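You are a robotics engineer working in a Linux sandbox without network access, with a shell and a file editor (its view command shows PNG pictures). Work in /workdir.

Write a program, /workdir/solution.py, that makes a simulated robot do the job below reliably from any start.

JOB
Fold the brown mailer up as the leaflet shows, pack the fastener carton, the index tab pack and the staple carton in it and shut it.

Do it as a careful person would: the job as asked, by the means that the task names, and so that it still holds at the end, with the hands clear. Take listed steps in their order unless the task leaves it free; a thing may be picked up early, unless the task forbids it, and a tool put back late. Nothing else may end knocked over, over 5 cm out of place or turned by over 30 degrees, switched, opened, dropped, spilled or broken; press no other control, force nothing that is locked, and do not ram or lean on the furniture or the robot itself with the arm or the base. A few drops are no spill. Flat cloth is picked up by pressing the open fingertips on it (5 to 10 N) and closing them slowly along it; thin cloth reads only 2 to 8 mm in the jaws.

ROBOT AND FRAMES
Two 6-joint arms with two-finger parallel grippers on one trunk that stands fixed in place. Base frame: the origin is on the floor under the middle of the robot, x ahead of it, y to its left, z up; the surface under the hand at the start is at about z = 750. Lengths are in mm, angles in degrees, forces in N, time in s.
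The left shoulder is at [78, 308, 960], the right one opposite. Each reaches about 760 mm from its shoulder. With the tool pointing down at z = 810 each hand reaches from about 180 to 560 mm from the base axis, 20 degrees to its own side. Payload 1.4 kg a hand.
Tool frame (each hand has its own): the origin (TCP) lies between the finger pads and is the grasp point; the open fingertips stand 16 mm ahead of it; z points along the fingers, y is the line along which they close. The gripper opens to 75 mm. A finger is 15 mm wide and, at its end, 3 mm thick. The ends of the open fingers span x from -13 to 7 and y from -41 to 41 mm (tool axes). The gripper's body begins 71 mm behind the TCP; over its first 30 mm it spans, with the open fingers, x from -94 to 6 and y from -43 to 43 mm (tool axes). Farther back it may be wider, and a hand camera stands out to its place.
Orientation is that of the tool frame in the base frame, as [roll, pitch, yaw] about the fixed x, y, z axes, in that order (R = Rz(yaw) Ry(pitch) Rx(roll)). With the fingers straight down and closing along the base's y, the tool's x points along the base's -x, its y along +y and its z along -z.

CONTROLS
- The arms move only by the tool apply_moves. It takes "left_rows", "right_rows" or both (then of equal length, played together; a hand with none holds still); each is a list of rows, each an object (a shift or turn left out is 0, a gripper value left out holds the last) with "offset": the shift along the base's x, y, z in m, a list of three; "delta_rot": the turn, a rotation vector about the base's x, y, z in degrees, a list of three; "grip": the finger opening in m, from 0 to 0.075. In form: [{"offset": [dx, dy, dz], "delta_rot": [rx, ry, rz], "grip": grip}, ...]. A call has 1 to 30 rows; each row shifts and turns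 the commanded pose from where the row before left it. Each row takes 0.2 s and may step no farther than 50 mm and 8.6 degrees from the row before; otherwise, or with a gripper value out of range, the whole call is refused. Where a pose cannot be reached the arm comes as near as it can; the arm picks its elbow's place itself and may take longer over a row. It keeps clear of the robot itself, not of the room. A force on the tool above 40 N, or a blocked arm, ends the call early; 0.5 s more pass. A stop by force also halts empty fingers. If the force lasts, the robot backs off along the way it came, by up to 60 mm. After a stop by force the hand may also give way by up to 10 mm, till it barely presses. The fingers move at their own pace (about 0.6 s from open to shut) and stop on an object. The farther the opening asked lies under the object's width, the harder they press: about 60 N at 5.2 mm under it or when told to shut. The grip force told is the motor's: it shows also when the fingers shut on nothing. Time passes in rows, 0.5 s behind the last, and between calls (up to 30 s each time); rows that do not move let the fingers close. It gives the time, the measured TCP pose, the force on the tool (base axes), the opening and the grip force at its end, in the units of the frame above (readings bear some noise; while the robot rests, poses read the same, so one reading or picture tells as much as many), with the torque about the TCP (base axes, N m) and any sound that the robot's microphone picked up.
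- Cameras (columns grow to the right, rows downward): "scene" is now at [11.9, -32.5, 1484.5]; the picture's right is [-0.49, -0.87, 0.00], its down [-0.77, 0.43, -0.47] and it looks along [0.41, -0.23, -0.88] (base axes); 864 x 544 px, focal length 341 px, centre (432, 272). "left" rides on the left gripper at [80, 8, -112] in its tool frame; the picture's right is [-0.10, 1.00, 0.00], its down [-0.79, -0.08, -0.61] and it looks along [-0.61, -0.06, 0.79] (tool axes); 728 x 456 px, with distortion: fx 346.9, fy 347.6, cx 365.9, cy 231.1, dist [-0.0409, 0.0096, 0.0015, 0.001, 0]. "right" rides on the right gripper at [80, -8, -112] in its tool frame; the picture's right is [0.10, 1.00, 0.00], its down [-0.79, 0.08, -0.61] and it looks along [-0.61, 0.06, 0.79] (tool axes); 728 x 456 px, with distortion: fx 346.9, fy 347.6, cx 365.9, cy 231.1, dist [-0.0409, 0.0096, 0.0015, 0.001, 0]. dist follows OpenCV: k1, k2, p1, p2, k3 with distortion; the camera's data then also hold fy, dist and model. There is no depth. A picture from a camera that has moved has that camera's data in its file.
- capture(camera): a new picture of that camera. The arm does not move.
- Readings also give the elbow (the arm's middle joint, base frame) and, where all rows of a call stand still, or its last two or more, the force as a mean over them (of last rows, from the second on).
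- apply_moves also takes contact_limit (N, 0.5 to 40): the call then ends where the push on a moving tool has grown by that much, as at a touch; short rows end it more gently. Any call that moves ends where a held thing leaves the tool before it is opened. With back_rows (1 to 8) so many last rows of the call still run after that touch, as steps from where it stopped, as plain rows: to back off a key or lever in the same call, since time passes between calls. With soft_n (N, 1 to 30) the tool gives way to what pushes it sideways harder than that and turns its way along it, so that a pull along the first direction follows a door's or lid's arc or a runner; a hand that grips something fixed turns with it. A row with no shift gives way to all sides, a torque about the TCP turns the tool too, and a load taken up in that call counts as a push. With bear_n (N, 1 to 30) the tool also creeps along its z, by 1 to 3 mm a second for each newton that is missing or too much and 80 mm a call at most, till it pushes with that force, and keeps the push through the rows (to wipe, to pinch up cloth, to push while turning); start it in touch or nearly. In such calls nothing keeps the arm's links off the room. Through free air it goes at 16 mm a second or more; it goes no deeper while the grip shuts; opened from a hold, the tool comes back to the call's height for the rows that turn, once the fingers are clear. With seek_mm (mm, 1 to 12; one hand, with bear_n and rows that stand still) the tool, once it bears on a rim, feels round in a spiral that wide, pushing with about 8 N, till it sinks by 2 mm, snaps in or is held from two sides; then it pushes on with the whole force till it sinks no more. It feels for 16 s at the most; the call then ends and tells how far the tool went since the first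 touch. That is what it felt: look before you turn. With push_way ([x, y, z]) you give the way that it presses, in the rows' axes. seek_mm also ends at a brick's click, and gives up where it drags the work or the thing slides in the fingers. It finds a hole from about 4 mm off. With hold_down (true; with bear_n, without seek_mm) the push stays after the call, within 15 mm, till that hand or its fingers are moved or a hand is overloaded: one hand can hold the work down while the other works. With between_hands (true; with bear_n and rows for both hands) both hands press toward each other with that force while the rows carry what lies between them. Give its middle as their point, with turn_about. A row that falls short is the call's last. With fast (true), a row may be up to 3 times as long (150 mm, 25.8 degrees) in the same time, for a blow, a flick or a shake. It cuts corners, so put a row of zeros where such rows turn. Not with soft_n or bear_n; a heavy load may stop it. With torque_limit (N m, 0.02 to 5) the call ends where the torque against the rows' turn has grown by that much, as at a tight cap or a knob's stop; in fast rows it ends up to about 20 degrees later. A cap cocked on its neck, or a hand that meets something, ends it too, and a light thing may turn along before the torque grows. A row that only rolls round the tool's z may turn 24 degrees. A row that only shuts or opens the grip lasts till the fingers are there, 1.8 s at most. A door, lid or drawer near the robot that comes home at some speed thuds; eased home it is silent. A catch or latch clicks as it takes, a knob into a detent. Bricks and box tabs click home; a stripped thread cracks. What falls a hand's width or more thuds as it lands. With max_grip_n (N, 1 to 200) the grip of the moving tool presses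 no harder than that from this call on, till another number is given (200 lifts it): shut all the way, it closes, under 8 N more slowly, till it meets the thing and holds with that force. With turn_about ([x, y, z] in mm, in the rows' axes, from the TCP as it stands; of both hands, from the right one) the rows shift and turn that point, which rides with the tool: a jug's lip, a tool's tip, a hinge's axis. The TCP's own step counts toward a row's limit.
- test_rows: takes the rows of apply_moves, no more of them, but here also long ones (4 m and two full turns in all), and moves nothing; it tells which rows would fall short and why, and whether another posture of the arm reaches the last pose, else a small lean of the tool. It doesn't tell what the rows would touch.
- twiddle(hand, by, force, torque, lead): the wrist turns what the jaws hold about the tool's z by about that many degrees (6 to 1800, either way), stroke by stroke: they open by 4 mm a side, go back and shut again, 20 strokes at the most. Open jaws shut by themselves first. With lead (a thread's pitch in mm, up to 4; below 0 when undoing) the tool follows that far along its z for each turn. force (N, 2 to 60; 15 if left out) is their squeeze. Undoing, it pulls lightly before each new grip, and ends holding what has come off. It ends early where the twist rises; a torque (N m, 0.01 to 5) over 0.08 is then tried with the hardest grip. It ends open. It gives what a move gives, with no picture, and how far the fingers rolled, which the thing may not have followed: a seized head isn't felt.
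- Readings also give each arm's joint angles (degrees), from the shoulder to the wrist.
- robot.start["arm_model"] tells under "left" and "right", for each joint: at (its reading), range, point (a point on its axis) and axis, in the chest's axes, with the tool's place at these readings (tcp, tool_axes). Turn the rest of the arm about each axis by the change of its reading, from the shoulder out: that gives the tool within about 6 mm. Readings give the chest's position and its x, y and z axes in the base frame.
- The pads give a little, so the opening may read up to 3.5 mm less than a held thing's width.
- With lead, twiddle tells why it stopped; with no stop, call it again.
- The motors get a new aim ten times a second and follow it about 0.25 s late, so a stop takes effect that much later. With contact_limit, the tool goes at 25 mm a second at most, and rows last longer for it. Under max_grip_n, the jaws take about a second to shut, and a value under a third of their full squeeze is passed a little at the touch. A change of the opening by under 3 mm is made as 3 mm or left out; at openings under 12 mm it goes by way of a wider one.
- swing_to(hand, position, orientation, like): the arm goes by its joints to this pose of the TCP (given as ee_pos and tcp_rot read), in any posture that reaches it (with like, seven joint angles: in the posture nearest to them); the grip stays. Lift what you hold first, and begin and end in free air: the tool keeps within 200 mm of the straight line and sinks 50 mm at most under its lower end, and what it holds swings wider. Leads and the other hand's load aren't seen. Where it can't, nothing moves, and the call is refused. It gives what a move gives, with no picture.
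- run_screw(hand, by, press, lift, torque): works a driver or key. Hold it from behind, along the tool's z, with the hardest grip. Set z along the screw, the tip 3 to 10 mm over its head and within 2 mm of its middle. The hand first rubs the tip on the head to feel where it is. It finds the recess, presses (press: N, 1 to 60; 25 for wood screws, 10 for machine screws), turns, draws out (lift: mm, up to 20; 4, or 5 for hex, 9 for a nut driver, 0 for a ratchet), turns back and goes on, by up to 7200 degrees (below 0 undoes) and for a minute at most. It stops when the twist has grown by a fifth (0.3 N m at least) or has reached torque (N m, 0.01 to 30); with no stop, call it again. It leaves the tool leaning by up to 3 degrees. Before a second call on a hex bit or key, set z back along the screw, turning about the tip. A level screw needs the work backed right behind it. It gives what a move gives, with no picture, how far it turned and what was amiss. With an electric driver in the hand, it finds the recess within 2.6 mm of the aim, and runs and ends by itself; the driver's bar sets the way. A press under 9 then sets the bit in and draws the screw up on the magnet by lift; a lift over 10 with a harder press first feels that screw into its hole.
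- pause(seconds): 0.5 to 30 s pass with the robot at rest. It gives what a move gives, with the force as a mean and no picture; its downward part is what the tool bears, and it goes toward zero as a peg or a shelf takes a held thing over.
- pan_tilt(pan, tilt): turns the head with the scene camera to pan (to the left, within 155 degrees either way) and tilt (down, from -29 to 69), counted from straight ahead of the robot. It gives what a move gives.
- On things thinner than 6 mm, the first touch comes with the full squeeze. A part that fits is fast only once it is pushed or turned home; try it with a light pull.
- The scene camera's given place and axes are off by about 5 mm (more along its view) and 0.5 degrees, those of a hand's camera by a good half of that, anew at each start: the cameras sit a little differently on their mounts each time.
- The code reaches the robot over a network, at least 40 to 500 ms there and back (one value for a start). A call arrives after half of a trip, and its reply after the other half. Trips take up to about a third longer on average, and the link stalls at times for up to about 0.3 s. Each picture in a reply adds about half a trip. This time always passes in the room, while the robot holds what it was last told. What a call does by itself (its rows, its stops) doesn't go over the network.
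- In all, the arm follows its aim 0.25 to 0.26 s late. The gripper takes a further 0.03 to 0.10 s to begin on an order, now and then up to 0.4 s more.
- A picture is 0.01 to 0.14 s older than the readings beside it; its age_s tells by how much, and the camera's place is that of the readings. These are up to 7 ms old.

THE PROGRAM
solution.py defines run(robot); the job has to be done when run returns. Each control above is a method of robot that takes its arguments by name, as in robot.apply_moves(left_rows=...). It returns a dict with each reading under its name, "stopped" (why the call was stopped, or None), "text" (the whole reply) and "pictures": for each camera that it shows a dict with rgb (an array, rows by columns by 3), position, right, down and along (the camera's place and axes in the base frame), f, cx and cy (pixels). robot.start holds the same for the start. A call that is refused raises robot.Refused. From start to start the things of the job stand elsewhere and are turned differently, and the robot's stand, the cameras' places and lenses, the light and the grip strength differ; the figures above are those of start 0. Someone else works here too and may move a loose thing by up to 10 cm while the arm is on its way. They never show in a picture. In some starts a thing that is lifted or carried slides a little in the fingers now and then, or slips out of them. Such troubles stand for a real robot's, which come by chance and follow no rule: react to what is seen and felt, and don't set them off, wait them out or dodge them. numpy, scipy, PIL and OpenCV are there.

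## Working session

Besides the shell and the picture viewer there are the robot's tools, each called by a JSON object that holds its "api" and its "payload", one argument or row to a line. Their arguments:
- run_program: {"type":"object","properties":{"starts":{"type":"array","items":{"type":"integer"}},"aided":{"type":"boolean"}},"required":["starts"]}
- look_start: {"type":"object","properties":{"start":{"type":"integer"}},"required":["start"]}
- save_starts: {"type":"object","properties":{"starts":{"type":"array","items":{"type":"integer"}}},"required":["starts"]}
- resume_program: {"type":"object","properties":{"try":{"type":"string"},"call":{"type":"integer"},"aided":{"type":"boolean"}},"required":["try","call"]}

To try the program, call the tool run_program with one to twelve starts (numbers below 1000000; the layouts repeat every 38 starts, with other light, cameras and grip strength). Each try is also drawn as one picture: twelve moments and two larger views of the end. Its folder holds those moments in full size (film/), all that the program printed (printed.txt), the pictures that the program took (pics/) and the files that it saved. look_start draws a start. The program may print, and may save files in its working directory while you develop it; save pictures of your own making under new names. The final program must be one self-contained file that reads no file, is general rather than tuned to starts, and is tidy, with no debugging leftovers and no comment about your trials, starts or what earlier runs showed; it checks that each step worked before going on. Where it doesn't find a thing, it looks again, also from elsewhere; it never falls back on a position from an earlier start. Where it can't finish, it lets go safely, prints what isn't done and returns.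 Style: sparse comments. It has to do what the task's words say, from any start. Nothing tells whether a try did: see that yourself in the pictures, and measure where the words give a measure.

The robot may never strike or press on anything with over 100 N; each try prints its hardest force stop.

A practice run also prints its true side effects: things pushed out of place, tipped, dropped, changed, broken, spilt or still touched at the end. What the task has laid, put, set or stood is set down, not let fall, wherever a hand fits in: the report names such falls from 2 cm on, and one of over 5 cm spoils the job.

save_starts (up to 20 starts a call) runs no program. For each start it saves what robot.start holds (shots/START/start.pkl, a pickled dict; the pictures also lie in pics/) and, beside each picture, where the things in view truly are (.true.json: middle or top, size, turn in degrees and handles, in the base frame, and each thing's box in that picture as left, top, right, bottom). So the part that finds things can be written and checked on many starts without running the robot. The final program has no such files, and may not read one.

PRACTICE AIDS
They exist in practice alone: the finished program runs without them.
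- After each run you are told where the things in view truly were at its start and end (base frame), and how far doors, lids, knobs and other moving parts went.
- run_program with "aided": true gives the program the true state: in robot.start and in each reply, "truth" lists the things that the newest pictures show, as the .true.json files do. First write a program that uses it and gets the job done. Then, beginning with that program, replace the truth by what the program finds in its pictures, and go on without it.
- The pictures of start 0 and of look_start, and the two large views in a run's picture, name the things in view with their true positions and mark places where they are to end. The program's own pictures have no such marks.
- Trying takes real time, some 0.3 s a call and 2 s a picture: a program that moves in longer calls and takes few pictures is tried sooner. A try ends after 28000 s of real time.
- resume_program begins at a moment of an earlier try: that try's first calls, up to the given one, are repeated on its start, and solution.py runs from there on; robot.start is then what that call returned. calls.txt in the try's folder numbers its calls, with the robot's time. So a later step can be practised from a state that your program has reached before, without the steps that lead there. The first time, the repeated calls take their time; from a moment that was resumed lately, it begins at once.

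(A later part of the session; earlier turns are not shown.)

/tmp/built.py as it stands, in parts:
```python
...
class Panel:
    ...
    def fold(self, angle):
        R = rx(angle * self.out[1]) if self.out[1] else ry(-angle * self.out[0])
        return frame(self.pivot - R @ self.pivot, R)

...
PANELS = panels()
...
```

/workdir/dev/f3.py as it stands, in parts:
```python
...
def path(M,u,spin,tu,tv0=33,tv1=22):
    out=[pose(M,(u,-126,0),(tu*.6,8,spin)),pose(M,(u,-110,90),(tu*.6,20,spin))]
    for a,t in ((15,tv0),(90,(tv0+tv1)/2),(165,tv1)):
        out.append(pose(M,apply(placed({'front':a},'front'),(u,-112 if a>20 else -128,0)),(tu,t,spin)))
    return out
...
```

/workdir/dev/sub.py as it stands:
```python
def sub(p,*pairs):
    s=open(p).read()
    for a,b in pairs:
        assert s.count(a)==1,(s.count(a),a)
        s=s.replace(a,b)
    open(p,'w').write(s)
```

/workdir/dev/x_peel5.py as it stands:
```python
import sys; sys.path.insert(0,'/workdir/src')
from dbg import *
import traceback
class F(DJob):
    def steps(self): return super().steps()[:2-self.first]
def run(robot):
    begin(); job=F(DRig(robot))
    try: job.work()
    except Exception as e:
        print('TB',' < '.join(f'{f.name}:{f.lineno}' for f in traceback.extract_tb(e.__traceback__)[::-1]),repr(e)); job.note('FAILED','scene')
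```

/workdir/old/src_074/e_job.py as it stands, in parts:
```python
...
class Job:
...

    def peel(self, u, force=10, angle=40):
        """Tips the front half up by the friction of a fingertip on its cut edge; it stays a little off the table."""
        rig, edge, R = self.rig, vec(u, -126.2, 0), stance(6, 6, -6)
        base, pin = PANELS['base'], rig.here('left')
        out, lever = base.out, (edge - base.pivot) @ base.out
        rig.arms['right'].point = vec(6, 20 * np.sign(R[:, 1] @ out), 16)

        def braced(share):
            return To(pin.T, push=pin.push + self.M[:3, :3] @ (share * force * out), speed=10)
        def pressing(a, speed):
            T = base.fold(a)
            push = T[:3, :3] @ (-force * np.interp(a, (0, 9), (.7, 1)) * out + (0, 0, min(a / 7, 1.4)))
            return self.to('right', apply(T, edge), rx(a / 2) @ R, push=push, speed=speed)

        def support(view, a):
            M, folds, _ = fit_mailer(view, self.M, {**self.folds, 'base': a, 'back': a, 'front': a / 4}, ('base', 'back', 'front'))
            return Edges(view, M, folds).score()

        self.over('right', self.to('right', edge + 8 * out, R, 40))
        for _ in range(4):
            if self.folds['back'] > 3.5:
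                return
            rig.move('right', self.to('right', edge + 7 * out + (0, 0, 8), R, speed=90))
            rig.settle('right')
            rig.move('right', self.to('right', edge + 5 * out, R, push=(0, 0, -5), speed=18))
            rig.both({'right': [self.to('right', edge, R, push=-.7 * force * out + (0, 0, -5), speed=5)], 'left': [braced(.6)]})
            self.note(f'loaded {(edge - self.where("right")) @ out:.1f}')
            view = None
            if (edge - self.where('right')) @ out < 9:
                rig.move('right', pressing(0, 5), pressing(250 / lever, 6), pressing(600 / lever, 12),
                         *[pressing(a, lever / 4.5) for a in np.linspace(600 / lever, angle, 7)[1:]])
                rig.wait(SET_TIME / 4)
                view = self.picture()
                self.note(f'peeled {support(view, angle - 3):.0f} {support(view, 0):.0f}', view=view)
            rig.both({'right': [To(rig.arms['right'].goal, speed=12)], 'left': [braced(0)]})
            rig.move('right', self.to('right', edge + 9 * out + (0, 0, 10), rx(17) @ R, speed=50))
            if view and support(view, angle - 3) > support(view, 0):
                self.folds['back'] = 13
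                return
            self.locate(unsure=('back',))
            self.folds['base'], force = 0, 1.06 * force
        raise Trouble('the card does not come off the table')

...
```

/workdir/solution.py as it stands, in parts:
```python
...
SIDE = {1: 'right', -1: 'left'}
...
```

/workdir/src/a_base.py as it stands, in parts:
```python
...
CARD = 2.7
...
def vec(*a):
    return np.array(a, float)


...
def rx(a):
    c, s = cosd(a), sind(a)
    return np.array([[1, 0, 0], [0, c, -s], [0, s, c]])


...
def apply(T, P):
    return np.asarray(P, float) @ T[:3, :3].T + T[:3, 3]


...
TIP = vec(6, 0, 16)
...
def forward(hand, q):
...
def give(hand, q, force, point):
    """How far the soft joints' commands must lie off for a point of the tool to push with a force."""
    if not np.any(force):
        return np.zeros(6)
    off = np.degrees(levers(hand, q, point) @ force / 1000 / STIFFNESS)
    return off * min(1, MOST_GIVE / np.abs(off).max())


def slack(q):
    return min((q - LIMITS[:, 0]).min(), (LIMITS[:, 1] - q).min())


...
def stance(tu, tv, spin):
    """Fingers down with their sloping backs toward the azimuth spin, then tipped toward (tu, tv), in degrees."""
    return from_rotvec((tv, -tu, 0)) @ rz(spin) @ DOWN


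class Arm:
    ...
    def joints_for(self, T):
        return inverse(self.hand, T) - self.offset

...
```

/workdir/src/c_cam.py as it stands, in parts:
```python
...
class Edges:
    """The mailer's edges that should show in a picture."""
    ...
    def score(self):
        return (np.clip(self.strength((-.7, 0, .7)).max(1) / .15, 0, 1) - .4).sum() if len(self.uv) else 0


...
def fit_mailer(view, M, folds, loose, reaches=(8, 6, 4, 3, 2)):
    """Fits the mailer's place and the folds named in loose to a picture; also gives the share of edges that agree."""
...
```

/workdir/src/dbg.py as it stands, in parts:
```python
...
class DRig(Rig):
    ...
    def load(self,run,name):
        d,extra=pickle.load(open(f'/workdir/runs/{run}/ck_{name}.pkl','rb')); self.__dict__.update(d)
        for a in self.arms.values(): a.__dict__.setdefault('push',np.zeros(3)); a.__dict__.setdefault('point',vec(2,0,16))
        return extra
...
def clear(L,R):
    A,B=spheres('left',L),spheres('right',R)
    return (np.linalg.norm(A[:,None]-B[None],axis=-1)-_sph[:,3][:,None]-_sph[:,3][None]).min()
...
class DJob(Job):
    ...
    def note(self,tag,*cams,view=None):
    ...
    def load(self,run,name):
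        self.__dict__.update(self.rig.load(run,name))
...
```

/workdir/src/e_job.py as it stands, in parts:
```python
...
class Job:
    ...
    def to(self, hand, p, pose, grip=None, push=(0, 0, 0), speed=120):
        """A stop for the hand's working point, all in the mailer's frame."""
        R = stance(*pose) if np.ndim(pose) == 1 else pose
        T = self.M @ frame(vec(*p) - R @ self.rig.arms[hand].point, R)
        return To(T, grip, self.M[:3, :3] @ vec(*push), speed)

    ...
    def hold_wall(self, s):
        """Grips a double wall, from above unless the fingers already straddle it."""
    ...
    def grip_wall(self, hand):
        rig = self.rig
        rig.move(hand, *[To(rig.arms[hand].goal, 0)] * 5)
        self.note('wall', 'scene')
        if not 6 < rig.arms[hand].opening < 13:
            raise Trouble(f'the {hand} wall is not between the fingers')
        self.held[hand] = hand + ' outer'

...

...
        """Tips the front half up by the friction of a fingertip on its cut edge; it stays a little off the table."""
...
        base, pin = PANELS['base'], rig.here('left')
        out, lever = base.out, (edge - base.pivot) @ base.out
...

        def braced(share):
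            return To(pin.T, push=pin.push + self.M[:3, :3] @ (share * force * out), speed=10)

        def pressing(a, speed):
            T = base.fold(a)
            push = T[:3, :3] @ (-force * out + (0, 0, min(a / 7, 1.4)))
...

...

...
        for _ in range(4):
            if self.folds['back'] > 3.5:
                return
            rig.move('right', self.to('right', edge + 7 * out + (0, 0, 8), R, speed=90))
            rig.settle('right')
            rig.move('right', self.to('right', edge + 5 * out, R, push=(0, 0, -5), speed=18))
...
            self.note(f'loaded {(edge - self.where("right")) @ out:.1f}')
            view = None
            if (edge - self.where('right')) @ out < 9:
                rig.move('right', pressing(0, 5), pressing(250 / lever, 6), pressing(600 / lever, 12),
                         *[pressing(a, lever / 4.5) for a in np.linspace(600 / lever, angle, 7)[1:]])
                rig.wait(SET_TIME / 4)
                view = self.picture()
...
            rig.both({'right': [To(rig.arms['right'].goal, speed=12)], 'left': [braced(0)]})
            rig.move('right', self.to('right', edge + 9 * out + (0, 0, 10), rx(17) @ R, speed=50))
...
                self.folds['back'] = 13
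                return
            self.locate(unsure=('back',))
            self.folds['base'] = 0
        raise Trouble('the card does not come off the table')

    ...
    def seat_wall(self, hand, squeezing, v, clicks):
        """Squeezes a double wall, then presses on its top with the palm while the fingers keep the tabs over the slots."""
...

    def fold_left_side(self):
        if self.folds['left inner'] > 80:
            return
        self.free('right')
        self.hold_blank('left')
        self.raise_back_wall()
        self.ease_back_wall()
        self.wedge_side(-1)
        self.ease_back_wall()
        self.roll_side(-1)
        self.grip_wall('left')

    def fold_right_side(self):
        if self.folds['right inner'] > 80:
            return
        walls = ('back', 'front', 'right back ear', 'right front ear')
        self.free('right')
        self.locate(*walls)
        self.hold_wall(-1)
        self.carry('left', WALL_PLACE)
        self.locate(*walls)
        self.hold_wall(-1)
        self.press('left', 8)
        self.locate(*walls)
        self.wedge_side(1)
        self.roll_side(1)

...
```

```bash
cd /workdir && python3 - <<'E'
import sys; sys.path.insert(0,'dev'); sys.path.insert(0,'src')
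from sub import sub
sub('src/e_job.py',
 ("def peel(self, u, force=10, angle=40):","def peel(self, u, force=7.5, angle=40):"),
 ("(-force * np.interp(a, (0, 9), (.7, 1)) * out + (0, 0, min(a / 7, 1.4)))","(-force * out + (0, 0, min(a / 7, 1.4)))"),
 ("apply(T, edge), R, push=push","apply(T, edge), rx(-a / 2) @ R, push=push"),
 ("push=-.7 * force * out + (0, 0, -5), speed=5)], 'left': [braced(.6)]","push=-force * out + (0, 0, -5), speed=5)], 'left': [braced(.6)]"),
 ("""        def support(view, a):
            M, folds, _ = fit_mailer(view, self.M, {**self.folds, 'base': a, 'back': a, 'front': a / 4}, ('base', 'back', 'front'))
            return Edges(view, M, folds).score()
""","""        def tipped(view):
            fits = [fit_mailer(view, self.M, {**self.folds, 'base': a, 'back': a, 'front': a / 4}, ('base', 'back', 'front'))[:2]
                    for a in (0, angle - 3)]
            return max(fits, key=lambda fit: Edges(view, *fit).score())[1]['base'] > angle / 2
"""),
 ("self.note(f'peeled {support(view, angle - 3):.0f} {support(view, 0):.0f}', view=view)","self.note(f'peeled {tipped(view)}', view=view)"),
 ("if view and support(view, angle - 3) > support(view, 0):","if view and tipped(view):"))
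E
sed -n '/def peel/,/def crease_front_wall/p' src/e_job.py
cat > dev/t_room.py <<'E'
import sys; sys.path.insert(0,'/workdir/src')
from dbg import *
for run in ('081_start204','081_start121'):
    d,extra=pickle.load(open(f'/workdir/runs/{run}/ck_s1.pkl','rb'))
    rig=DRig.__new__(DRig); rig.__dict__.update(d); job=DJob(rig); job.__dict__.update(extra)
    arm=rig.arms['right']; arm.point=vec(6,-32,16); rig.arms['left'].point=TIP
    L=job.to('left',(-20,85,CARD),(34,10,70)).T; base=PANELS['base']
    for a in (0,20,40):
        T=base.fold(a); st=job.to('right',apply(T,(52,-126.2,0)),rx(-a/2)@stance(6,4.5,-6),push=T[:3,:3]@(-7.5*base.out+(0,0,1.4)))
        q=arm.joints_for(st.T); g=give('right',q+arm.offset,st.push,arm.point)
        print(run,a,q,f'slack {slack(q):.0f} {slack(q+g):.0f} clear {clear(L,st.T):.0f} {clear(L,forward("right",q+g+arm.offset)):.0f}')
E
python3 dev/t_room.py
```

```text
    def peel(self, u, force=7.5, angle=40):
        """Tips the front half up by the friction of a fingertip on its cut edge; it stays a little off the table."""
        rig, edge, R = self.rig, vec(u, -126.2, 0), stance(6, 4.5, -6)
        base, pin = PANELS['base'], rig.here('left')
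        out, lever = base.out, (edge - base.pivot) @ base.out
        rig.arms['right'].point = vec(6, -32, 16)

        def braced(share):
            return To(pin.T, push=pin.push + self.M[:3, :3] @ (share * force * out), speed=10)

        def pressing(a, speed):
            T = base.fold(a)
            push = T[:3, :3] @ (-force * out + (0, 0, min(a / 7, 1.4)))
            return self.to('right', apply(T, edge), rx(-a / 2) @ R, push=push, speed=speed)

        def tipped(view):
            fits = [fit_mailer(view, self.M, {**self.folds, 'base': a, 'back': a, 'front': a / 4}, ('base', 'back', 'front'))[:2]
                    for a in (0, angle - 3)]
            return max(fits, key=lambda fit: Edges(view, *fit).score())[1]['base'] > angle / 2

        self.over('right', self.to('right', edge + 8 * out, R, 64))
        for _ in range(4):
            if self.folds['back'] > 3.5:
                return
            rig.move('right', self.to('right', edge + 7 * out + (0, 0, 8), R, speed=90))
            rig.settle('right')
            rig.move('right', self.to('right', edge + 5 * out, R, push=(0, 0, -5), speed=18))
            rig.both({'right': [self.to('right', edge, R, push=-force * out + (0, 0, -5), speed=5)], 'left': [braced(.6)]})
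            self.note(f'loaded {(edge - self.where("right")) @ out:.1f}')
            view = None
            if (edge - self.where('right')) @ out < 9:
                rig.move('right', pressing(0, 5), pressing(250 / lever, 6), pressing(600 / lever, 12),
                         *[pressing(a, lever / 4.5) for a in np.linspace(600 / lever, angle, 7)[1:]])
                rig.wait(SET_TIME / 4)
                view = self.picture()
                self.note(f'peeled {tipped(view)}', view=view)
            rig.both({'right': [To(rig.arms['right'].goal, speed=12)], 'left': [braced(0)]})
            rig.move('right', self.to('right', edge + 9 * out + (0, 0, 10), rx(17) @ R, speed=50))
            if view and tipped(view):
                self.folds['back'] = 13
                return
            self.locate(unsure=('back',))
            self.folds['base'] = 0
        raise Trouble('the card does not come off the table')

    def crease_front_wall(self):
081_start204 0 [-13.6  23.4 129.6  18.   89.4  49.3] slack 45 47 clear 98 85
081_start204 20 [ -7.9  21.6 114.7  42.3  96.8  54.5] slack 46 54 clear 87 89
081_start204 40 [ -1.5  29.4  92.   66.3 102.6  61.5] slack 22 31 clear 82 51
081_start121 0 [-12.3  21.8 132.   18.6  91.6  45.2] slack 43 45 clear 98 86
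081_start121 20 [ -6.4  19.5 117.6  42.6  99.3  50.6] slack 45 54 clear 87 89
081_start121 40 [  0.4  26.9  95.6  66.2 105.3  58. ] slack 22 31 clear 80 49
```

```bash
cd /workdir && cp dev/x_peel5.py solution.py
```

```text
(no output)
```

{"api": "run_program", "payload": {
  "starts": [90,204,208,119,118,106],
  "aided": true
}}

```text
start 90: the program ran to its end; ended at 235 s after 99 calls; force stops 0; side effects: none; picture: runs/082_start90/film.png
truly, at the start (base frame, mm): brown mailer middle [411.0, -272.0, 751.0], turned -90.0 degrees; fastener carton middle [340.0, 90.0, 766.0], turned -93.0 degrees; brown mailer inside top [415.0, -272.0, 753.0], turned -90.0 degrees; index tab pack middle [425.0, 90.0, 766.0], turned -90.0 degrees; staple carton middle [510.0, 90.0, 766.0], turned -87.0 degrees; brown mailer front wall middle [320.0, -272.0, 751.0], turned to 0.0 degrees (shut 90.0, open 0.0); goods board middle [425.0, 90.0, 754.0], turned -90.0 degrees; brown mailer left front ear middle [321.0, -157.0, 751.0], turned to -0.0 degrees (shut 90.0, open 0.0); brown mailer left outer wall middle [411.0, -144.0, 751.0], turned to -0.0 degrees (shut 90.0, open 0.0); brown mailer right front ear middle [321.0, -388.0, 751.0], turned to -0.0 degrees (shut 90.0, open 0.0); brown mailer back wall middle [503.0, -272.0, 751.0], turned to -0.0 degrees (shut 90.0, open 0.0); brown mailer right outer wall middle [411.0, -400.0, 751.0], turned to -0.0 degrees (shut 90.0, open 0.0); brown mailer left wall top middle [411.0, -106.0, 751.0], turned to 0.0 degrees (shut 90.0, open 0.0); brown mailer left back ear middle [502.0, -157.0, 751.0], turned to 0.0 degrees (shut 90.0, open 0.0); brown mailer left inner wall middle [411.0, -69.0,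 751.0], turned to 0.0 degrees (shut 90.0, open 0.0); brown mailer right wall top middle [411.0, -438.0, 751.0], turned to 0.0 degrees (shut 90.0, open 0.0)
truly, at the end (base frame, mm): brown mailer middle [407.0, -231.0, 763.0], turned -54.0 degrees; fastener carton middle [340.0, 90.0, 766.0], turned -93.0 degrees; brown mailer inside top [410.0, -228.0, 763.0], turned -54.0 degrees; index tab pack middle [425.0, 90.0, 766.0], turned -90.0 degrees; staple carton middle [510.0, 90.0, 766.0], turned -87.0 degrees; brown mailer right front ear middle [423.0, -358.0, 808.0], turned to -27.2 degrees (shut 90.0, open 0.0); brown mailer front wall middle [367.0, -259.0, 807.0], turned to 91.3 degrees (shut 90.0, open 0.0); brown mailer left front ear middle [291.0, -176.0, 809.0], turned to -30.5 degrees (shut 90.0, open 0.0); brown mailer right outer wall middle [481.0, -335.0, 763.0], turned to 0.0 degrees (shut 90.0, open 0.0); brown mailer right wall top middle [503.0, -366.0, 763.0], turned to -0.1 degrees (shut 90.0, open 0.0); brown mailer right inner wall middle [525.0, -396.0, 763.0], turned to 0.1 degrees (shut 90.0, open 0.0); brown mailer left outer wall middle [332.0, -127.0, 763.0], turned to 0.0 degrees (shut 90.0, open 0.0); brown mailer right back ear middle [547.0, -273.0, 752.0], turned to 0.0 degrees (shut 90.0, open 0.0); brown mailer back wall middle [481.0, -178.0, 752.0], turned to 10.8 degrees (shut 90.0, open 0.0); brown mailer left wall top middle [310.0, -96.0, 763.0], turned to 0.1 degrees (shut 90.0, open 0.0); cleaning drawer middle [363.0, -700.0, 637.0], slid to 0.0 (shut 0.0, open 270.0)
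truly, parts that move: brown mailer front wall turns from 90 (shut) to 0 (open) degrees: 0 at the start, 0 to 154.5 on the way, 91.3 at the end; brown mailer left front ear turns from 90 (shut) to 0 (open) degrees: -0 at the start, -56.5 to -0 on the way, -30.5 at the end; brown mailer left outer wall turns from 90 (shut) to 0 (open) degrees: -0 at the start, -0 to 3.4 on the way, 0 at the end; brown mailer right front ear turns from 90 (shut) to 0 (open) degrees: -0 at the start, -50.8 to -0 on the way, -27.2 at the end; brown mailer back wall turns from 90 (shut) to 0 (open) degrees: -0 at the start, -0 to 35.9 on the way, 10.8 at the end; brown mailer right outer wall turns from 90 (shut) to 0 (open) degrees: -0 at the start, -0 to 2.9 on the way, 0 at the end; brown mailer left wall top turns from 90 (shut) to 0 (open) degrees: 0 at the start, 0 to 0.1 on the way, 0.1 at the end; brown mailer left back ear turns from 90 (shut) to 0 (open) degrees: 0 at the start, 0 to 0.1 on the way, 0.1 at the end

start 204: the program ran to its end; ended at 272 s after 112 calls; force stops 0; side effects: none; picture: runs/082_start204/film.png
truly, at the start (base frame, mm): brown mailer middle [411.0, -272.0, 751.0], turned -90.0 degrees; fastener carton middle [340.0, 90.0, 766.0], turned -93.0 degrees; brown mailer inside top [415.0, -272.0, 753.0], turned -90.0 degrees; index tab pack middle [425.0, 90.0, 766.0], turned -90.0 degrees; staple carton middle [510.0, 90.0, 766.0], turned -87.0 degrees; brown mailer front wall middle [320.0, -272.0, 751.0], turned to 0.0 degrees (shut 90.0, open 0.0); brown mailer left front ear middle [321.0, -157.0, 751.0], turned to -0.0 degrees (shut 90.0, open 0.0); brown mailer left outer wall middle [411.0, -144.0, 751.0], turned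 to -0.0 degrees (shut 90.0, open 0.0); brown mailer left wall top middle [411.0, -106.0, 751.0], turned to 0.0 degrees (shut 90.0, open 0.0); brown mailer left inner wall middle [411.0, -69.0, 751.0], turned to 0.0 degrees (shut 90.0, open 0.0); brown mailer right front ear middle [321.0, -388.0, 751.0], turned to -0.0 degrees (shut 90.0, open 0.0); brown mailer left back ear middle [502.0, -157.0, 751.0], turned to 0.0 degrees (shut 90.0, open 0.0); brown mailer back wall middle [503.0, -272.0, 751.0], turned to -0.0 degrees (shut 90.0, open 0.0); brown mailer right outer wall middle [411.0, -400.0, 751.0], turned to -0.0 degrees (shut 90.0, open 0.0); brown mailer right wall top middle [411.0, -438.0, 751.0], turned to 0.0 degrees (shut 90.0, open 0.0); brown mailer right back ear middle [502.0, -388.0, 751.0], turned to 0.0 degrees (shut 90.0, open 0.0)
truly, at the end (base frame, mm): brown mailer middle [407.0, -230.0, 764.0], turned -54.0 degrees; fastener carton middle [340.0, 90.0, 766.0], turned -93.0 degrees; brown mailer inside top [410.0, -228.0, 765.0], turned -54.0 degrees; index tab pack middle [425.0, 90.0, 766.0], turned -90.0 degrees; staple carton middle [510.0, 90.0, 766.0], turned -87.0 degrees; brown mailer right front ear middle [425.0, -357.0, 811.0], turned to -26.1 degrees (shut 90.0, open 0.0); brown mailer front wall middle [368.0, -259.0, 810.0], turned to 91.1 degrees (shut 90.0, open 0.0); brown mailer left front ear middle [292.0, -175.0, 812.0], turned to -29.5 degrees (shut 90.0, open 0.0); brown mailer right outer wall middle [482.0, -334.0, 764.0], turned to 0.0 degrees (shut 90.0, open 0.0); brown mailer right wall top middle [504.0, -365.0, 764.0], turned to -0.1 degrees (shut 90.0, open 0.0); brown mailer right inner wall middle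 [526.0, -395.0, 764.0], turned to 0.1 degrees (shut 90.0, open 0.0); brown mailer left outer wall middle [332.0, -127.0, 764.0], turned to 0.0 degrees (shut 90.0, open 0.0); brown mailer right back ear middle [547.0, -272.0, 752.0], turned to 0.0 degrees (shut 90.0, open 0.0); brown mailer left wall top middle [309.0, -96.0, 764.0], turned to 0.1 degrees (shut 90.0, open 0.0); brown mailer back wall middle [480.0, -177.0, 752.0], turned to 12.3 degrees (shut 90.0, open 0.0); cleaning drawer middle [363.0, -700.0, 637.0], slid to 0.0 (shut 0.0, open 270.0)
truly, parts that move: brown mailer front wall turns from 90 (shut) to 0 (open) degrees: 0 at the start, -0.2 to 154 on the way, 91.1 at the end; brown mailer left front ear turns from 90 (shut) to 0 (open) degrees: -0 at the start, -54.7 to -0 on the way, -29.5 at the end; brown mailer left outer wall turns from 90 (shut) to 0 (open) degrees: -0 at the start, -0 to 3.3 on the way, 0 at the end; brown mailer left wall top turns from 90 (shut) to 0 (open) degrees: 0 at the start, 0 to 0.1 on the way, 0.1 at the end; brown mailer left inner wall turns from 90 (shut) to 0 (open) degrees: 0 at the start, 0 to 0 on the way, -0 at the end; brown mailer right front ear turns from 90 (shut) to 0 (open) degrees: -0 at the start, -48.7 to -0 on the way, -26.1 at the end; brown mailer left back ear turns from 90 (shut) to 0 (open) degrees: 0 at the start, 0 to 0.1 on the way, 0.1 at the end; brown mailer back wall turns from 90 (shut) to 0 (open) degrees: -0 at the start, -0 to 38.1 on the way, 12.3 at the end

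start 208: the program ran to its end; ended at 278 s after 103 calls; force stops 0; side effects: none; picture: runs/082_start208/film.png
truly, at the start (base frame, mm): brown mailer middle [275.0, -172.0, 751.0], turned -97.0 degrees; fastener carton middle [290.0, 190.0, 766.0], turned -93.0 degrees; brown mailer inside top [279.0, -173.0, 753.0], turned -97.0 degrees; index tab pack middle [375.0, 190.0, 766.0], turned -90.0 degrees; staple carton middle [460.0, 190.0, 766.0], turned -87.0 degrees; goods board middle [375.0, 190.0, 754.0], turned -90.0 degrees; brown mailer left inner wall middle [301.0, 29.0, 751.0], turned to 0.0 degrees (shut 90.0, open 0.0); brown mailer back wall middle [367.0, -184.0, 751.0], turned to -0.0 degrees (shut 90.0, open 0.0); brown mailer left outer wall middle [292.0, -45.0, 751.0], turned to -0.0 degrees (shut 90.0, open 0.0); brown mailer left back ear middle [380.0, -69.0, 751.0], turned to 0.0 degrees (shut 90.0, open 0.0); brown mailer left wall top middle [297.0, -8.0, 751.0], turned to 0.0 degrees (shut 90.0, open 0.0); brown mailer front wall middle [184.0, -160.0, 751.0], turned to 0.0 degrees (shut 90.0, open 0.0); brown mailer left front ear middle [200.0, -46.0, 751.0], turned to -0.0 degrees (shut 90.0, open 0.0); brown mailer lid middle [456.0, -196.0, 751.0], turned to -0.0 degrees (shut 90.0, open 0.0); brown mailer left lid wing middle [470.0, -89.0, 751.0], turned to 0.0 degrees (shut 90.0, open 0.0); brown mailer right back ear middle [350.0, -298.0, 751.0], turned to 0.0 degrees (shut 90.0, open 0.0)
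truly, at the end (base frame, mm): brown mailer middle [398.0, -231.0, 763.0], turned -53.0 degrees; fastener carton middle [290.0, 190.0, 766.0], turned -93.0 degrees; brown mailer inside top [402.0, -228.0, 764.0], turned -53.0 degrees; index tab pack middle [375.0, 190.0, 766.0], turned -90.0 degrees; staple carton middle [460.0, 190.0, 766.0], turned -87.0 degrees; brown mailer right front ear middle [419.0, -357.0, 809.0], turned to -26.2 degrees (shut 90.0, open 0.0); brown mailer front wall middle [359.0, -261.0, 808.0], turned to 91.1 degrees (shut 90.0, open 0.0); brown mailer left front ear middle [281.0, -179.0, 810.0], turned to -29.2 degrees (shut 90.0, open 0.0); brown mailer right outer wall middle [476.0, -332.0, 763.0], turned to 0.0 degrees (shut 90.0, open 0.0); brown mailer right wall top middle [499.0, -362.0, 763.0], turned to -0.1 degrees (shut 90.0, open 0.0); brown mailer right inner wall middle [522.0, -392.0, 763.0], turned to 0.1 degrees (shut 90.0, open 0.0); goods board middle [375.0, 190.0, 754.0], turned -90.0 degrees; cleaning drawer middle [313.0, -600.0, 637.0], slid to 0.0 (shut 0.0, open 270.0); brown mailer left outer wall middle [320.0, -129.0, 763.0], turned to 0.0 degrees (shut 90.0, open 0.0); brown mailer right back ear middle [540.0, -268.0, 752.0], turned to 0.0 degrees (shut 90.0, open 0.0); brown mailer left wall top middle [297.0, -99.0, 763.0], turned to 0.1 degrees (shut 90.0, open 0.0)
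truly, parts that move: brown mailer left inner wall turns from 90 (shut) to 0 (open) degrees: 0 at the start, 0 to 0 on the way, -0 at the end; brown mailer back wall turns from 90 (shut) to 0 (open) degrees: -0 at the start, -0 to 35.8 on the way, 11.3 at the end; brown mailer left outer wall turns from 90 (shut) to 0 (open) degrees: -0 at the start, -0 to 3.1 on the way, 0 at the end; brown mailer left back ear turns from 90 (shut) to 0 (open) degrees: 0 at the start, 0 to 0.1 on the way, 0.1 at the end; brown mailer left wall top turns from 90 (shut) to 0 (open) degrees: 0 at the start, 0 to 0.1 on the way, 0.1 at the end; brown mailer front wall turns from 90 (shut) to 0 (open) degrees: 0 at the start, 0 to 153.8 on the way, 91.1 at the end; brown mailer left front ear turns from 90 (shut) to 0 (open) degrees: -0 at the start, -54.2 to -0 on the way, -29.2 at the end; brown mailer lid turns from 90 (shut) to 0 (open) degrees: -0 at the start, -0 to 0.2 on the way, 0.2 at the end

start 119: the program ran to its end; ended at 226 s after 98 calls; force stops 0; side effects: none; picture: runs/082_start119/film.png
truly, at the start (base frame, mm): brown mailer middle [432.0, -125.0, 751.0], turned -87.0 degrees; fastener carton middle [340.0, 290.0, 766.0], turned -93.0 degrees; brown mailer inside top [436.0, -124.0, 753.0], turned -87.0 degrees; index tab pack middle [425.0, 290.0, 766.0], turned -90.0 degrees; staple carton middle [510.0, 290.0, 766.0], turned -87.0 degrees; brown mailer left front ear middle [335.0, -14.0, 751.0], turned to -0.0 degrees (shut 90.0, open 0.0); brown mailer front wall middle [341.0, -130.0, 751.0], turned to 0.0 degrees (shut 90.0, open 0.0); brown mailer left outer wall middle [425.0, 3.0, 751.0], turned to -0.0 degrees (shut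 90.0, open 0.0); brown mailer left wall top middle [423.0, 41.0, 751.0], turned to 0.0 degrees (shut 90.0, open 0.0); brown mailer right front ear middle [348.0, -245.0, 751.0], turned to -0.0 degrees (shut 90.0, open 0.0); brown mailer left inner wall middle [421.0, 78.0, 751.0], turned to 0.0 degrees (shut 90.0, open 0.0); brown mailer right outer wall middle [440.0, -252.0, 751.0], turned to -0.0 degrees (shut 90.0, open 0.0); brown mailer left back ear middle [516.0, -4.0, 751.0], turned to 0.0 degrees (shut 90.0, open 0.0); brown mailer back wall middle [524.0, -119.0, 751.0], turned to -0.0 degrees (shut 90.0, open 0.0); brown mailer right wall top middle [442.0, -290.0, 751.0], turned to 0.0 degrees (shut 90.0, open 0.0); goods board middle [425.0, 290.0, 754.0], turned -90.0 degrees
truly, at the end (base frame, mm): brown mailer middle [393.0, -236.0, 763.0], turned -52.0 degrees; fastener carton middle [340.0, 290.0, 766.0], turned -93.0 degrees; brown mailer inside top [397.0, -233.0, 763.0], turned -52.0 degrees; index tab pack middle [425.0, 290.0, 766.0], turned -90.0 degrees; staple carton middle [510.0, 290.0, 766.0], turned -87.0 degrees; brown mailer right front ear middle [414.0, -362.0, 809.0], turned to -26.8 degrees (shut 90.0, open 0.0); brown mailer front wall middle [354.0, -266.0, 807.0], turned to 91.0 degrees (shut 90.0, open 0.0); brown mailer left front ear middle [276.0, -185.0, 809.0], turned to -29.4 degrees (shut 90.0, open 0.0); goods board middle [425.0, 290.0, 754.0], turned -90.0 degrees; brown mailer right outer wall middle [471.0, -337.0, 763.0], turned to 0.0 degrees (shut 90.0, open 0.0); brown mailer right wall top middle [495.0, -367.0, 763.0], turned to -0.1 degrees (shut 90.0, open 0.0); brown mailer right inner wall middle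 [517.0, -396.0, 763.0], turned to 0.1 degrees (shut 90.0, open 0.0); cleaning drawer middle [363.0, -500.0, 637.0], slid to 0.0 (shut 0.0, open 270.0); stationery drawer middle [364.0, 300.0, 637.0], slid to 0.0 (shut 0.0, open 270.0); brown mailer left outer wall middle [315.0, -134.0, 763.0], turned to 0.0 degrees (shut 90.0, open 0.0); brown mailer right back ear middle [535.0, -272.0, 752.0], turned to 0.0 degrees (shut 90.0, open 0.0)
truly, parts that move: brown mailer left front ear turns from 90 (shut) to 0 (open) degrees: -0 at the start, -55 to -0 on the way, -29.4 at the end; brown mailer front wall turns from 90 (shut) to 0 (open) degrees: 0 at the start, 0 to 154.1 on the way, 91 at the end; brown mailer left outer wall turns from 90 (shut) to 0 (open) degrees: -0 at the start, -0 to 3.6 on the way, 0 at the end; brown mailer left wall top turns from 90 (shut) to 0 (open) degrees: 0 at the start, 0 to 0 on the way, 0 at the end; brown mailer right front ear turns from 90 (shut) to 0 (open) degrees: -0 at the start, -50 to -0 on the way, -26.8 at the end; brown mailer left inner wall turns from 90 (shut) to 0 (open) degrees: 0 at the start, 0 to 0 on the way, 0 at the end; brown mailer right outer wall turns from 90 (shut) to 0 (open) degrees: -0 at the start, -0 to 3.1 on the way, 0 at the end; brown mailer left back ear turns from 90 (shut) to 0 (open) degrees: 0 at the start, 0 to 0.1 on the way, 0.1 at the end

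start 118: the program ran to its end; ended at 293 s after 129 calls; force stops 0; side effects: none; picture: runs/082_start118/film.png
truly, at the start (base frame, mm): brown mailer middle [441.0, -270.0, 751.0], turned -134.0 degrees; fastener carton middle [340.0, 90.0, 766.0], turned -93.0 degrees; brown mailer inside top [444.0, -273.0, 753.0], turned -134.0 degrees; index tab pack middle [425.0, 90.0, 766.0], turned -90.0 degrees; staple carton middle [510.0, 90.0, 766.0], turned -87.0 degrees; brown mailer right front ear middle [295.0, -290.0, 751.0], turned to -0.0 degrees (shut 90.0, open 0.0); brown mailer front wall middle [375.0, -207.0, 751.0], turned to 0.0 degrees (shut 90.0, open 0.0); brown mailer right outer wall middle [352.0, -362.0, 751.0], turned to -0.0 degrees (shut 90.0, open 0.0); brown mailer right wall top middle [325.0, -389.0, 751.0], turned to 0.0 degrees (shut 90.0, open 0.0); brown mailer right inner wall middle [299.0, -416.0, 751.0], turned to 0.0 degrees (shut 90.0, open 0.0); brown mailer left front ear middle [456.0, -124.0, 751.0], turned to -0.0 degrees (shut 90.0, open 0.0); brown mailer right back ear middle [425.0, -416.0, 751.0], turned to 0.0 degrees (shut 90.0, open 0.0); brown mailer back wall middle [507.0, -335.0, 751.0], turned to -0.0 degrees (shut 90.0, open 0.0); brown mailer left outer wall middle [530.0, -178.0, 751.0], turned to -0.0 degrees (shut 90.0, open 0.0); brown mailer left wall top middle [556.0, -151.0, 751.0], turned to 0.0 degrees (shut 90.0, open 0.0); brown mailer left back ear middle [586.0, -251.0, 751.0], turned to 0.0 degrees (shut 90.0, open 0.0)
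truly, at the end (base frame, mm): brown mailer middle [393.0, -229.0, 763.0], turned -54.0 degrees; fastener carton middle [340.0, 90.0, 766.0], turned -93.0 degrees; brown mailer inside top [396.0, -227.0, 763.0], turned -54.0 degrees; index tab pack middle [425.0, 90.0, 766.0], turned -90.0 degrees; staple carton middle [510.0, 90.0, 766.0], turned -87.0 degrees; brown mailer right front ear middle [411.0, -356.0, 808.0], turned to -26.8 degrees (shut 90.0, open 0.0); brown mailer front wall middle [353.0, -259.0, 807.0], turned to 91.1 degrees (shut 90.0, open 0.0); brown mailer left front ear middle [277.0, -176.0, 809.0], turned to -29.9 degrees (shut 90.0, open 0.0); brown mailer right outer wall middle [469.0, -333.0, 763.0], turned to 0.0 degrees (shut 90.0, open 0.0); brown mailer right wall top middle [491.0, -363.0, 763.0], turned to -0.0 degrees (shut 90.0, open 0.0); brown mailer right inner wall middle [513.0, -393.0, 763.0], turned to 0.0 degrees (shut 90.0, open 0.0); brown mailer left outer wall middle [317.0, -126.0, 763.0], turned to 0.0 degrees (shut 90.0, open 0.0); brown mailer right back ear middle [534.0, -270.0, 752.0], turned to 0.0 degrees (shut 90.0, open 0.0); brown mailer back wall middle [466.0, -175.0, 752.0], turned to 10.7 degrees (shut 90.0, open 0.0); brown mailer left wall top middle [295.0, -96.0, 763.0], turned to 0.1 degrees (shut 90.0, open 0.0); cleaning drawer middle [363.0, -700.0, 637.0], slid to 0.0 (shut 0.0, open 270.0)
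truly, parts that move: brown mailer right front ear turns from 90 (shut) to 0 (open) degrees: -0 at the start, -50 to -0 on the way, -26.8 at the end; brown mailer front wall turns from 90 (shut) to 0 (open) degrees: 0 at the start, 0 to 154.2 on the way, 91.1 at the end; brown mailer right outer wall turns from 90 (shut) to 0 (open) degrees: -0 at the start, -0 to 3 on the way, 0 at the end; brown mailer right wall top turns from 90 (shut) to 0 (open) degrees: 0 at the start, -0.1 to 0.1 on the way, -0 at the end; brown mailer right inner wall turns from 90 (shut) to 0 (open) degrees: 0 at the start, 0 to 0.1 on the way, 0 at the end; brown mailer left front ear turns from 90 (shut) to 0 (open) degrees: -0 at the start, -55.6 to -0 on the way, -29.9 at the end; brown mailer right back ear turns from 90 (shut) to 0 (open) degrees: 0 at the start, 0 to 0 on the way, 0 at the end; brown mailer back wall turns from 90 (shut) to 0 (open) degrees: -0 at the start, -0 to 36.2 on the way, 10.7 at the end

start 106: the program ran to its end; ended at 246 s after 106 calls; force stops 0; side effects: none; picture: runs/082_start106/film.png
truly, at the start (base frame, mm): brown mailer middle [414.0, -218.0, 751.0], turned -74.0 degrees; fastener carton middle [340.0, 140.0, 766.0], turned -93.0 degrees; brown mailer inside top [418.0, -217.0, 753.0], turned -74.0 degrees; index tab pack middle [425.0, 140.0, 766.0], turned -90.0 degrees; staple carton middle [510.0, 140.0, 766.0], turned -87.0 degrees; brown mailer left front ear middle [294.0, -132.0, 751.0], turned to -0.0 degrees (shut 90.0, open 0.0); brown mailer left outer wall middle [378.0, -95.0, 751.0], turned to -0.0 degrees (shut 90.0, open 0.0); brown mailer left wall top middle [367.0, -59.0, 751.0], turned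 to 0.0 degrees (shut 90.0, open 0.0); brown mailer front wall middle [326.0, -244.0, 751.0], turned to 0.0 degrees (shut 90.0, open 0.0); goods board middle [425.0, 140.0, 754.0], turned -90.0 degrees; brown mailer left inner wall middle [357.0, -23.0, 751.0], turned to 0.0 degrees (shut 90.0, open 0.0); brown mailer left back ear middle [469.0, -82.0, 751.0], turned to 0.0 degrees (shut 90.0, open 0.0); brown mailer back wall middle [502.0, -192.0, 751.0], turned to -0.0 degrees (shut 90.0, open 0.0); brown mailer right front ear middle [359.0, -354.0, 751.0], turned to -0.0 degrees (shut 90.0, open 0.0); brown mailer right outer wall middle [449.0, -341.0, 751.0], turned to -0.0 degrees (shut 90.0, open 0.0); stationery drawer middle [364.0, 150.0, 637.0], slid to 0.0 (shut 0.0, open 270.0)
truly, at the end (base frame, mm): brown mailer middle [400.0, -234.0, 764.0], turned -51.0 degrees; fastener carton middle [340.0, 140.0, 766.0], turned -93.0 degrees; brown mailer inside top [403.0, -231.0, 764.0], turned -51.0 degrees; index tab pack middle [425.0, 140.0, 766.0], turned -90.0 degrees; staple carton middle [510.0, 140.0, 766.0], turned -87.0 degrees; brown mailer right front ear middle [423.0, -360.0, 811.0], turned to -27.6 degrees (shut 90.0, open 0.0); brown mailer front wall middle [362.0, -264.0, 809.0], turned to 91.2 degrees (shut 90.0, open 0.0); brown mailer left front ear middle [282.0, -185.0, 811.0], turned to -30.2 degrees (shut 90.0, open 0.0); brown mailer right outer wall middle [479.0, -334.0, 764.0], turned to 0.0 degrees (shut 90.0, open 0.0); brown mailer right wall top middle [503.0, -364.0, 764.0], turned to -0.1 degrees (shut 90.0, open 0.0); brown mailer right inner wall middle [526.0, -393.0, 764.0], turned to 0.1 degrees (shut 90.0, open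 0.0); brown mailer left outer wall middle [320.0, -134.0, 764.0], turned to 0.0 degrees (shut 90.0, open 0.0); cleaning drawer middle [363.0, -650.0, 637.0], slid to 0.0 (shut 0.0, open 270.0); brown mailer right back ear middle [542.0, -268.0, 752.0], turned to 0.0 degrees (shut 90.0, open 0.0); brown mailer left wall top middle [296.0, -104.0, 764.0], turned to 0.0 degrees (shut 90.0, open 0.0); goods board middle [425.0, 140.0, 754.0], turned -90.0 degrees
truly, parts that move: brown mailer left front ear turns from 90 (shut) to 0 (open) degrees: -0 at the start, -56.5 to -0 on the way, -30.2 at the end; brown mailer left outer wall turns from 90 (shut) to 0 (open) degrees: -0 at the start, -0 to 3.2 on the way, 0 at the end; brown mailer left wall top turns from 90 (shut) to 0 (open) degrees: 0 at the start, 0 to 0 on the way, 0 at the end; brown mailer front wall turns from 90 (shut) to 0 (open) degrees: 0 at the start, -0.2 to 154.5 on the way, 91.2 at the end; brown mailer left inner wall turns from 90 (shut) to 0 (open) degrees: 0 at the start, 0 to 0 on the way, -0 at the end; brown mailer left back ear turns from 90 (shut) to 0 (open) degrees: 0 at the start, 0 to 0.1 on the way, 0.1 at the end; brown mailer back wall turns from 90 (shut) to 0 (open) degrees: -0 at the start, -0 to 38 on the way, 12 at the end; brown mailer right front ear turns from 90 (shut) to 0 (open) degrees: -0 at the start, -51.7 to -0 on the way, -27.6 at the end
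```

```bash
cd /workdir && cp old/solution_074.py solution.py; for r in runs/082_*; do echo "== $r"; grep -E "loaded|peeled|Trouble|pinned:" $r/out.txt | cut -c1-140; done
```

```text
== runs/082_start106
#78 172s loaded 2.0: M=393,-233,752 -54 t0   L[-27.9  76.6  -8.6]o0 R[  51.8 -124.2    0.4]o65
#81 181s peeled False: M=395,-234,753 -53 t2 B=1.6  L[-27.2  77.5  -8.5]o0 R[ 63.1 -32.6 105.6]o64
#90 193s loaded 2.2: M=395,-234,753 -53 t1   L[-28.1  77.1  -8.3]o0 R[  50.  -124.     0.2]o65
#93 202s peeled True: M=406,-227,787 -52 t38 F=7.7 B=38.0 lo=3.2 ro=2.7  L[-27.8  78.   -8.4]o0 R[ 50.8 -78.6 116.9]o65
#98 217s pinned: M=396,-235,753 -53 t2 F=12.6 B=11.1  L[-41.7  34.4  -8. ]o0 R[  51.6 -114.2    4.5]o40
== runs/082_start118
#113 241s loaded 1.1: M=391,-229,752 -54 t0   L[-27.8  76.4  -7.5]o0 R[  53.1 -125.1    0.4]o64
#116 250s peeled True: M=401,-223,786 -54 t36 F=8.1 B=36.2 lo=3.5 ro=3.0  L[-27.9  77.   -7.2]o0 R[ 53.8 -81.8 117.3]o64
#121 264s pinned: M=391,-230,753 -54 t1 F=13.3 B=10.0  L[-42.9  34.7  -9. ]o0 R[  54.1 -115.5    3.9]o41
== runs/082_start119
#82 174s loaded 0.6: M=391,-235,752 -53 t0   L[-28.6  75.3  -7.1]o0 R[  54.  -125.6   -1.3]o64
#85 183s peeled True: M=401,-228,786 -52 t36 F=8.1 B=36.3 lo=3.6 ro=3.1  L[-28.4  75.8  -7.1]o0 R[ 55.1 -81.9 115. ]o65
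#90 197s pinned: M=392,-236,753 -52 t1 F=14.0 B=10.2  L[-44.6  32.   -9.8]o0 R[  54.2 -115.6    2. ]o40
== runs/082_start204
#86 196s loaded 3.0: M=403,-230,752 -55 t0   L[-25.3  68.3  -9.2]o0 R[  51.6 -123.2    0.9]o64
#89 205s peeled False: M=404,-231,754 -55 t2 B=2.5  L[-24.5  69.   -9.1]o0 R[ 63.6 -32.5 107. ]o64
#96 217s loaded 3.0: M=404,-231,753 -55 t1   L[-25.7  68.7  -9.7]o0 R[  51.8 -123.2    1. ]o64
#99 226s peeled True: M=416,-224,787 -54 t38 F=7.4 B=38.1 lo=3.3 ro=2.9  L[-25.4  69.1  -9.7]o0 R[ 52.9 -78.5 117.1]o64
#104 241s pinned: M=405,-231,752 -54 t1 F=12.5 B=11.7  L[-42.   28.4  -9.6]o0 R[  55.9 -115.3    5.6]o40
== runs/082_start208
#87 218s loaded 1.8: M=396,-231,752 -53 t0   L[-28.2  72.6  -8.5]o0 R[  54.1 -124.4    0.9]o65
#90 228s peeled True: M=406,-224,785 -53 t36 F=8.1 B=35.8 lo=3.1 ro=2.7  L[-27.7  73.   -8.1]o0 R[ 55.8 -81.9 115.8]o65
#95 245s pinned: M=397,-231,753 -53 t2 F=11.9 B=10.6  L[-44.   30.9  -9. ]o0 R[  55.5 -114.8    4.9]o40
== runs/082_start90
#83 181s loaded 2.6: M=403,-230,752 -56 t0   L[-27.4  68.   -9.9]o0 R[  52.  -123.6    1.2]o64
#86 190s peeled True: M=415,-224,786 -54 t36 F=7.9 B=35.9 lo=3.4 ro=2.9  L[-26.6  69.2  -9.6]o0 R[ 55.  -79.4 116.7]o64
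#91 205s pinned: M=405,-231,752 -55 t0 F=12.6 B=10.1  L[-43.4  29.8 -10.5]o0 R[  55.  -114.8    5.9]o40
```

```bash
cd /workdir && python3 - <<'E'
import sys; sys.path.insert(0,'dev')
from sub import sub
sub('src/e_job.py',
 ("""    def fold_left_side(self):
        if self.folds['left inner'] > 80:
            return
""","""    def reseat_wall(self, s):
        \"\"\"Presses a double wall once more that stands though its tabs were not heard to click.\"\"\"
        hand = SIDE[s]
        self.hold_wall(s)
        self.seat_wall(hand, self.rig.arms[hand].goal, 16, self.rig.clicks + 2)
        self.grip_wall(hand)

    def fold_left_side(self):
        if self.folds['left inner'] > 80:
            return self.reseat_wall(-1)
"""),
 ("""        if self.folds['right inner'] > 80:
            return
        walls""","""        if self.folds['right inner'] > 80:
            return self.reseat_wall(1)
        walls"""))
E
cp -r src old/src_083; cp dev/x_fault.py solution.py
```

```text
(no output)
```

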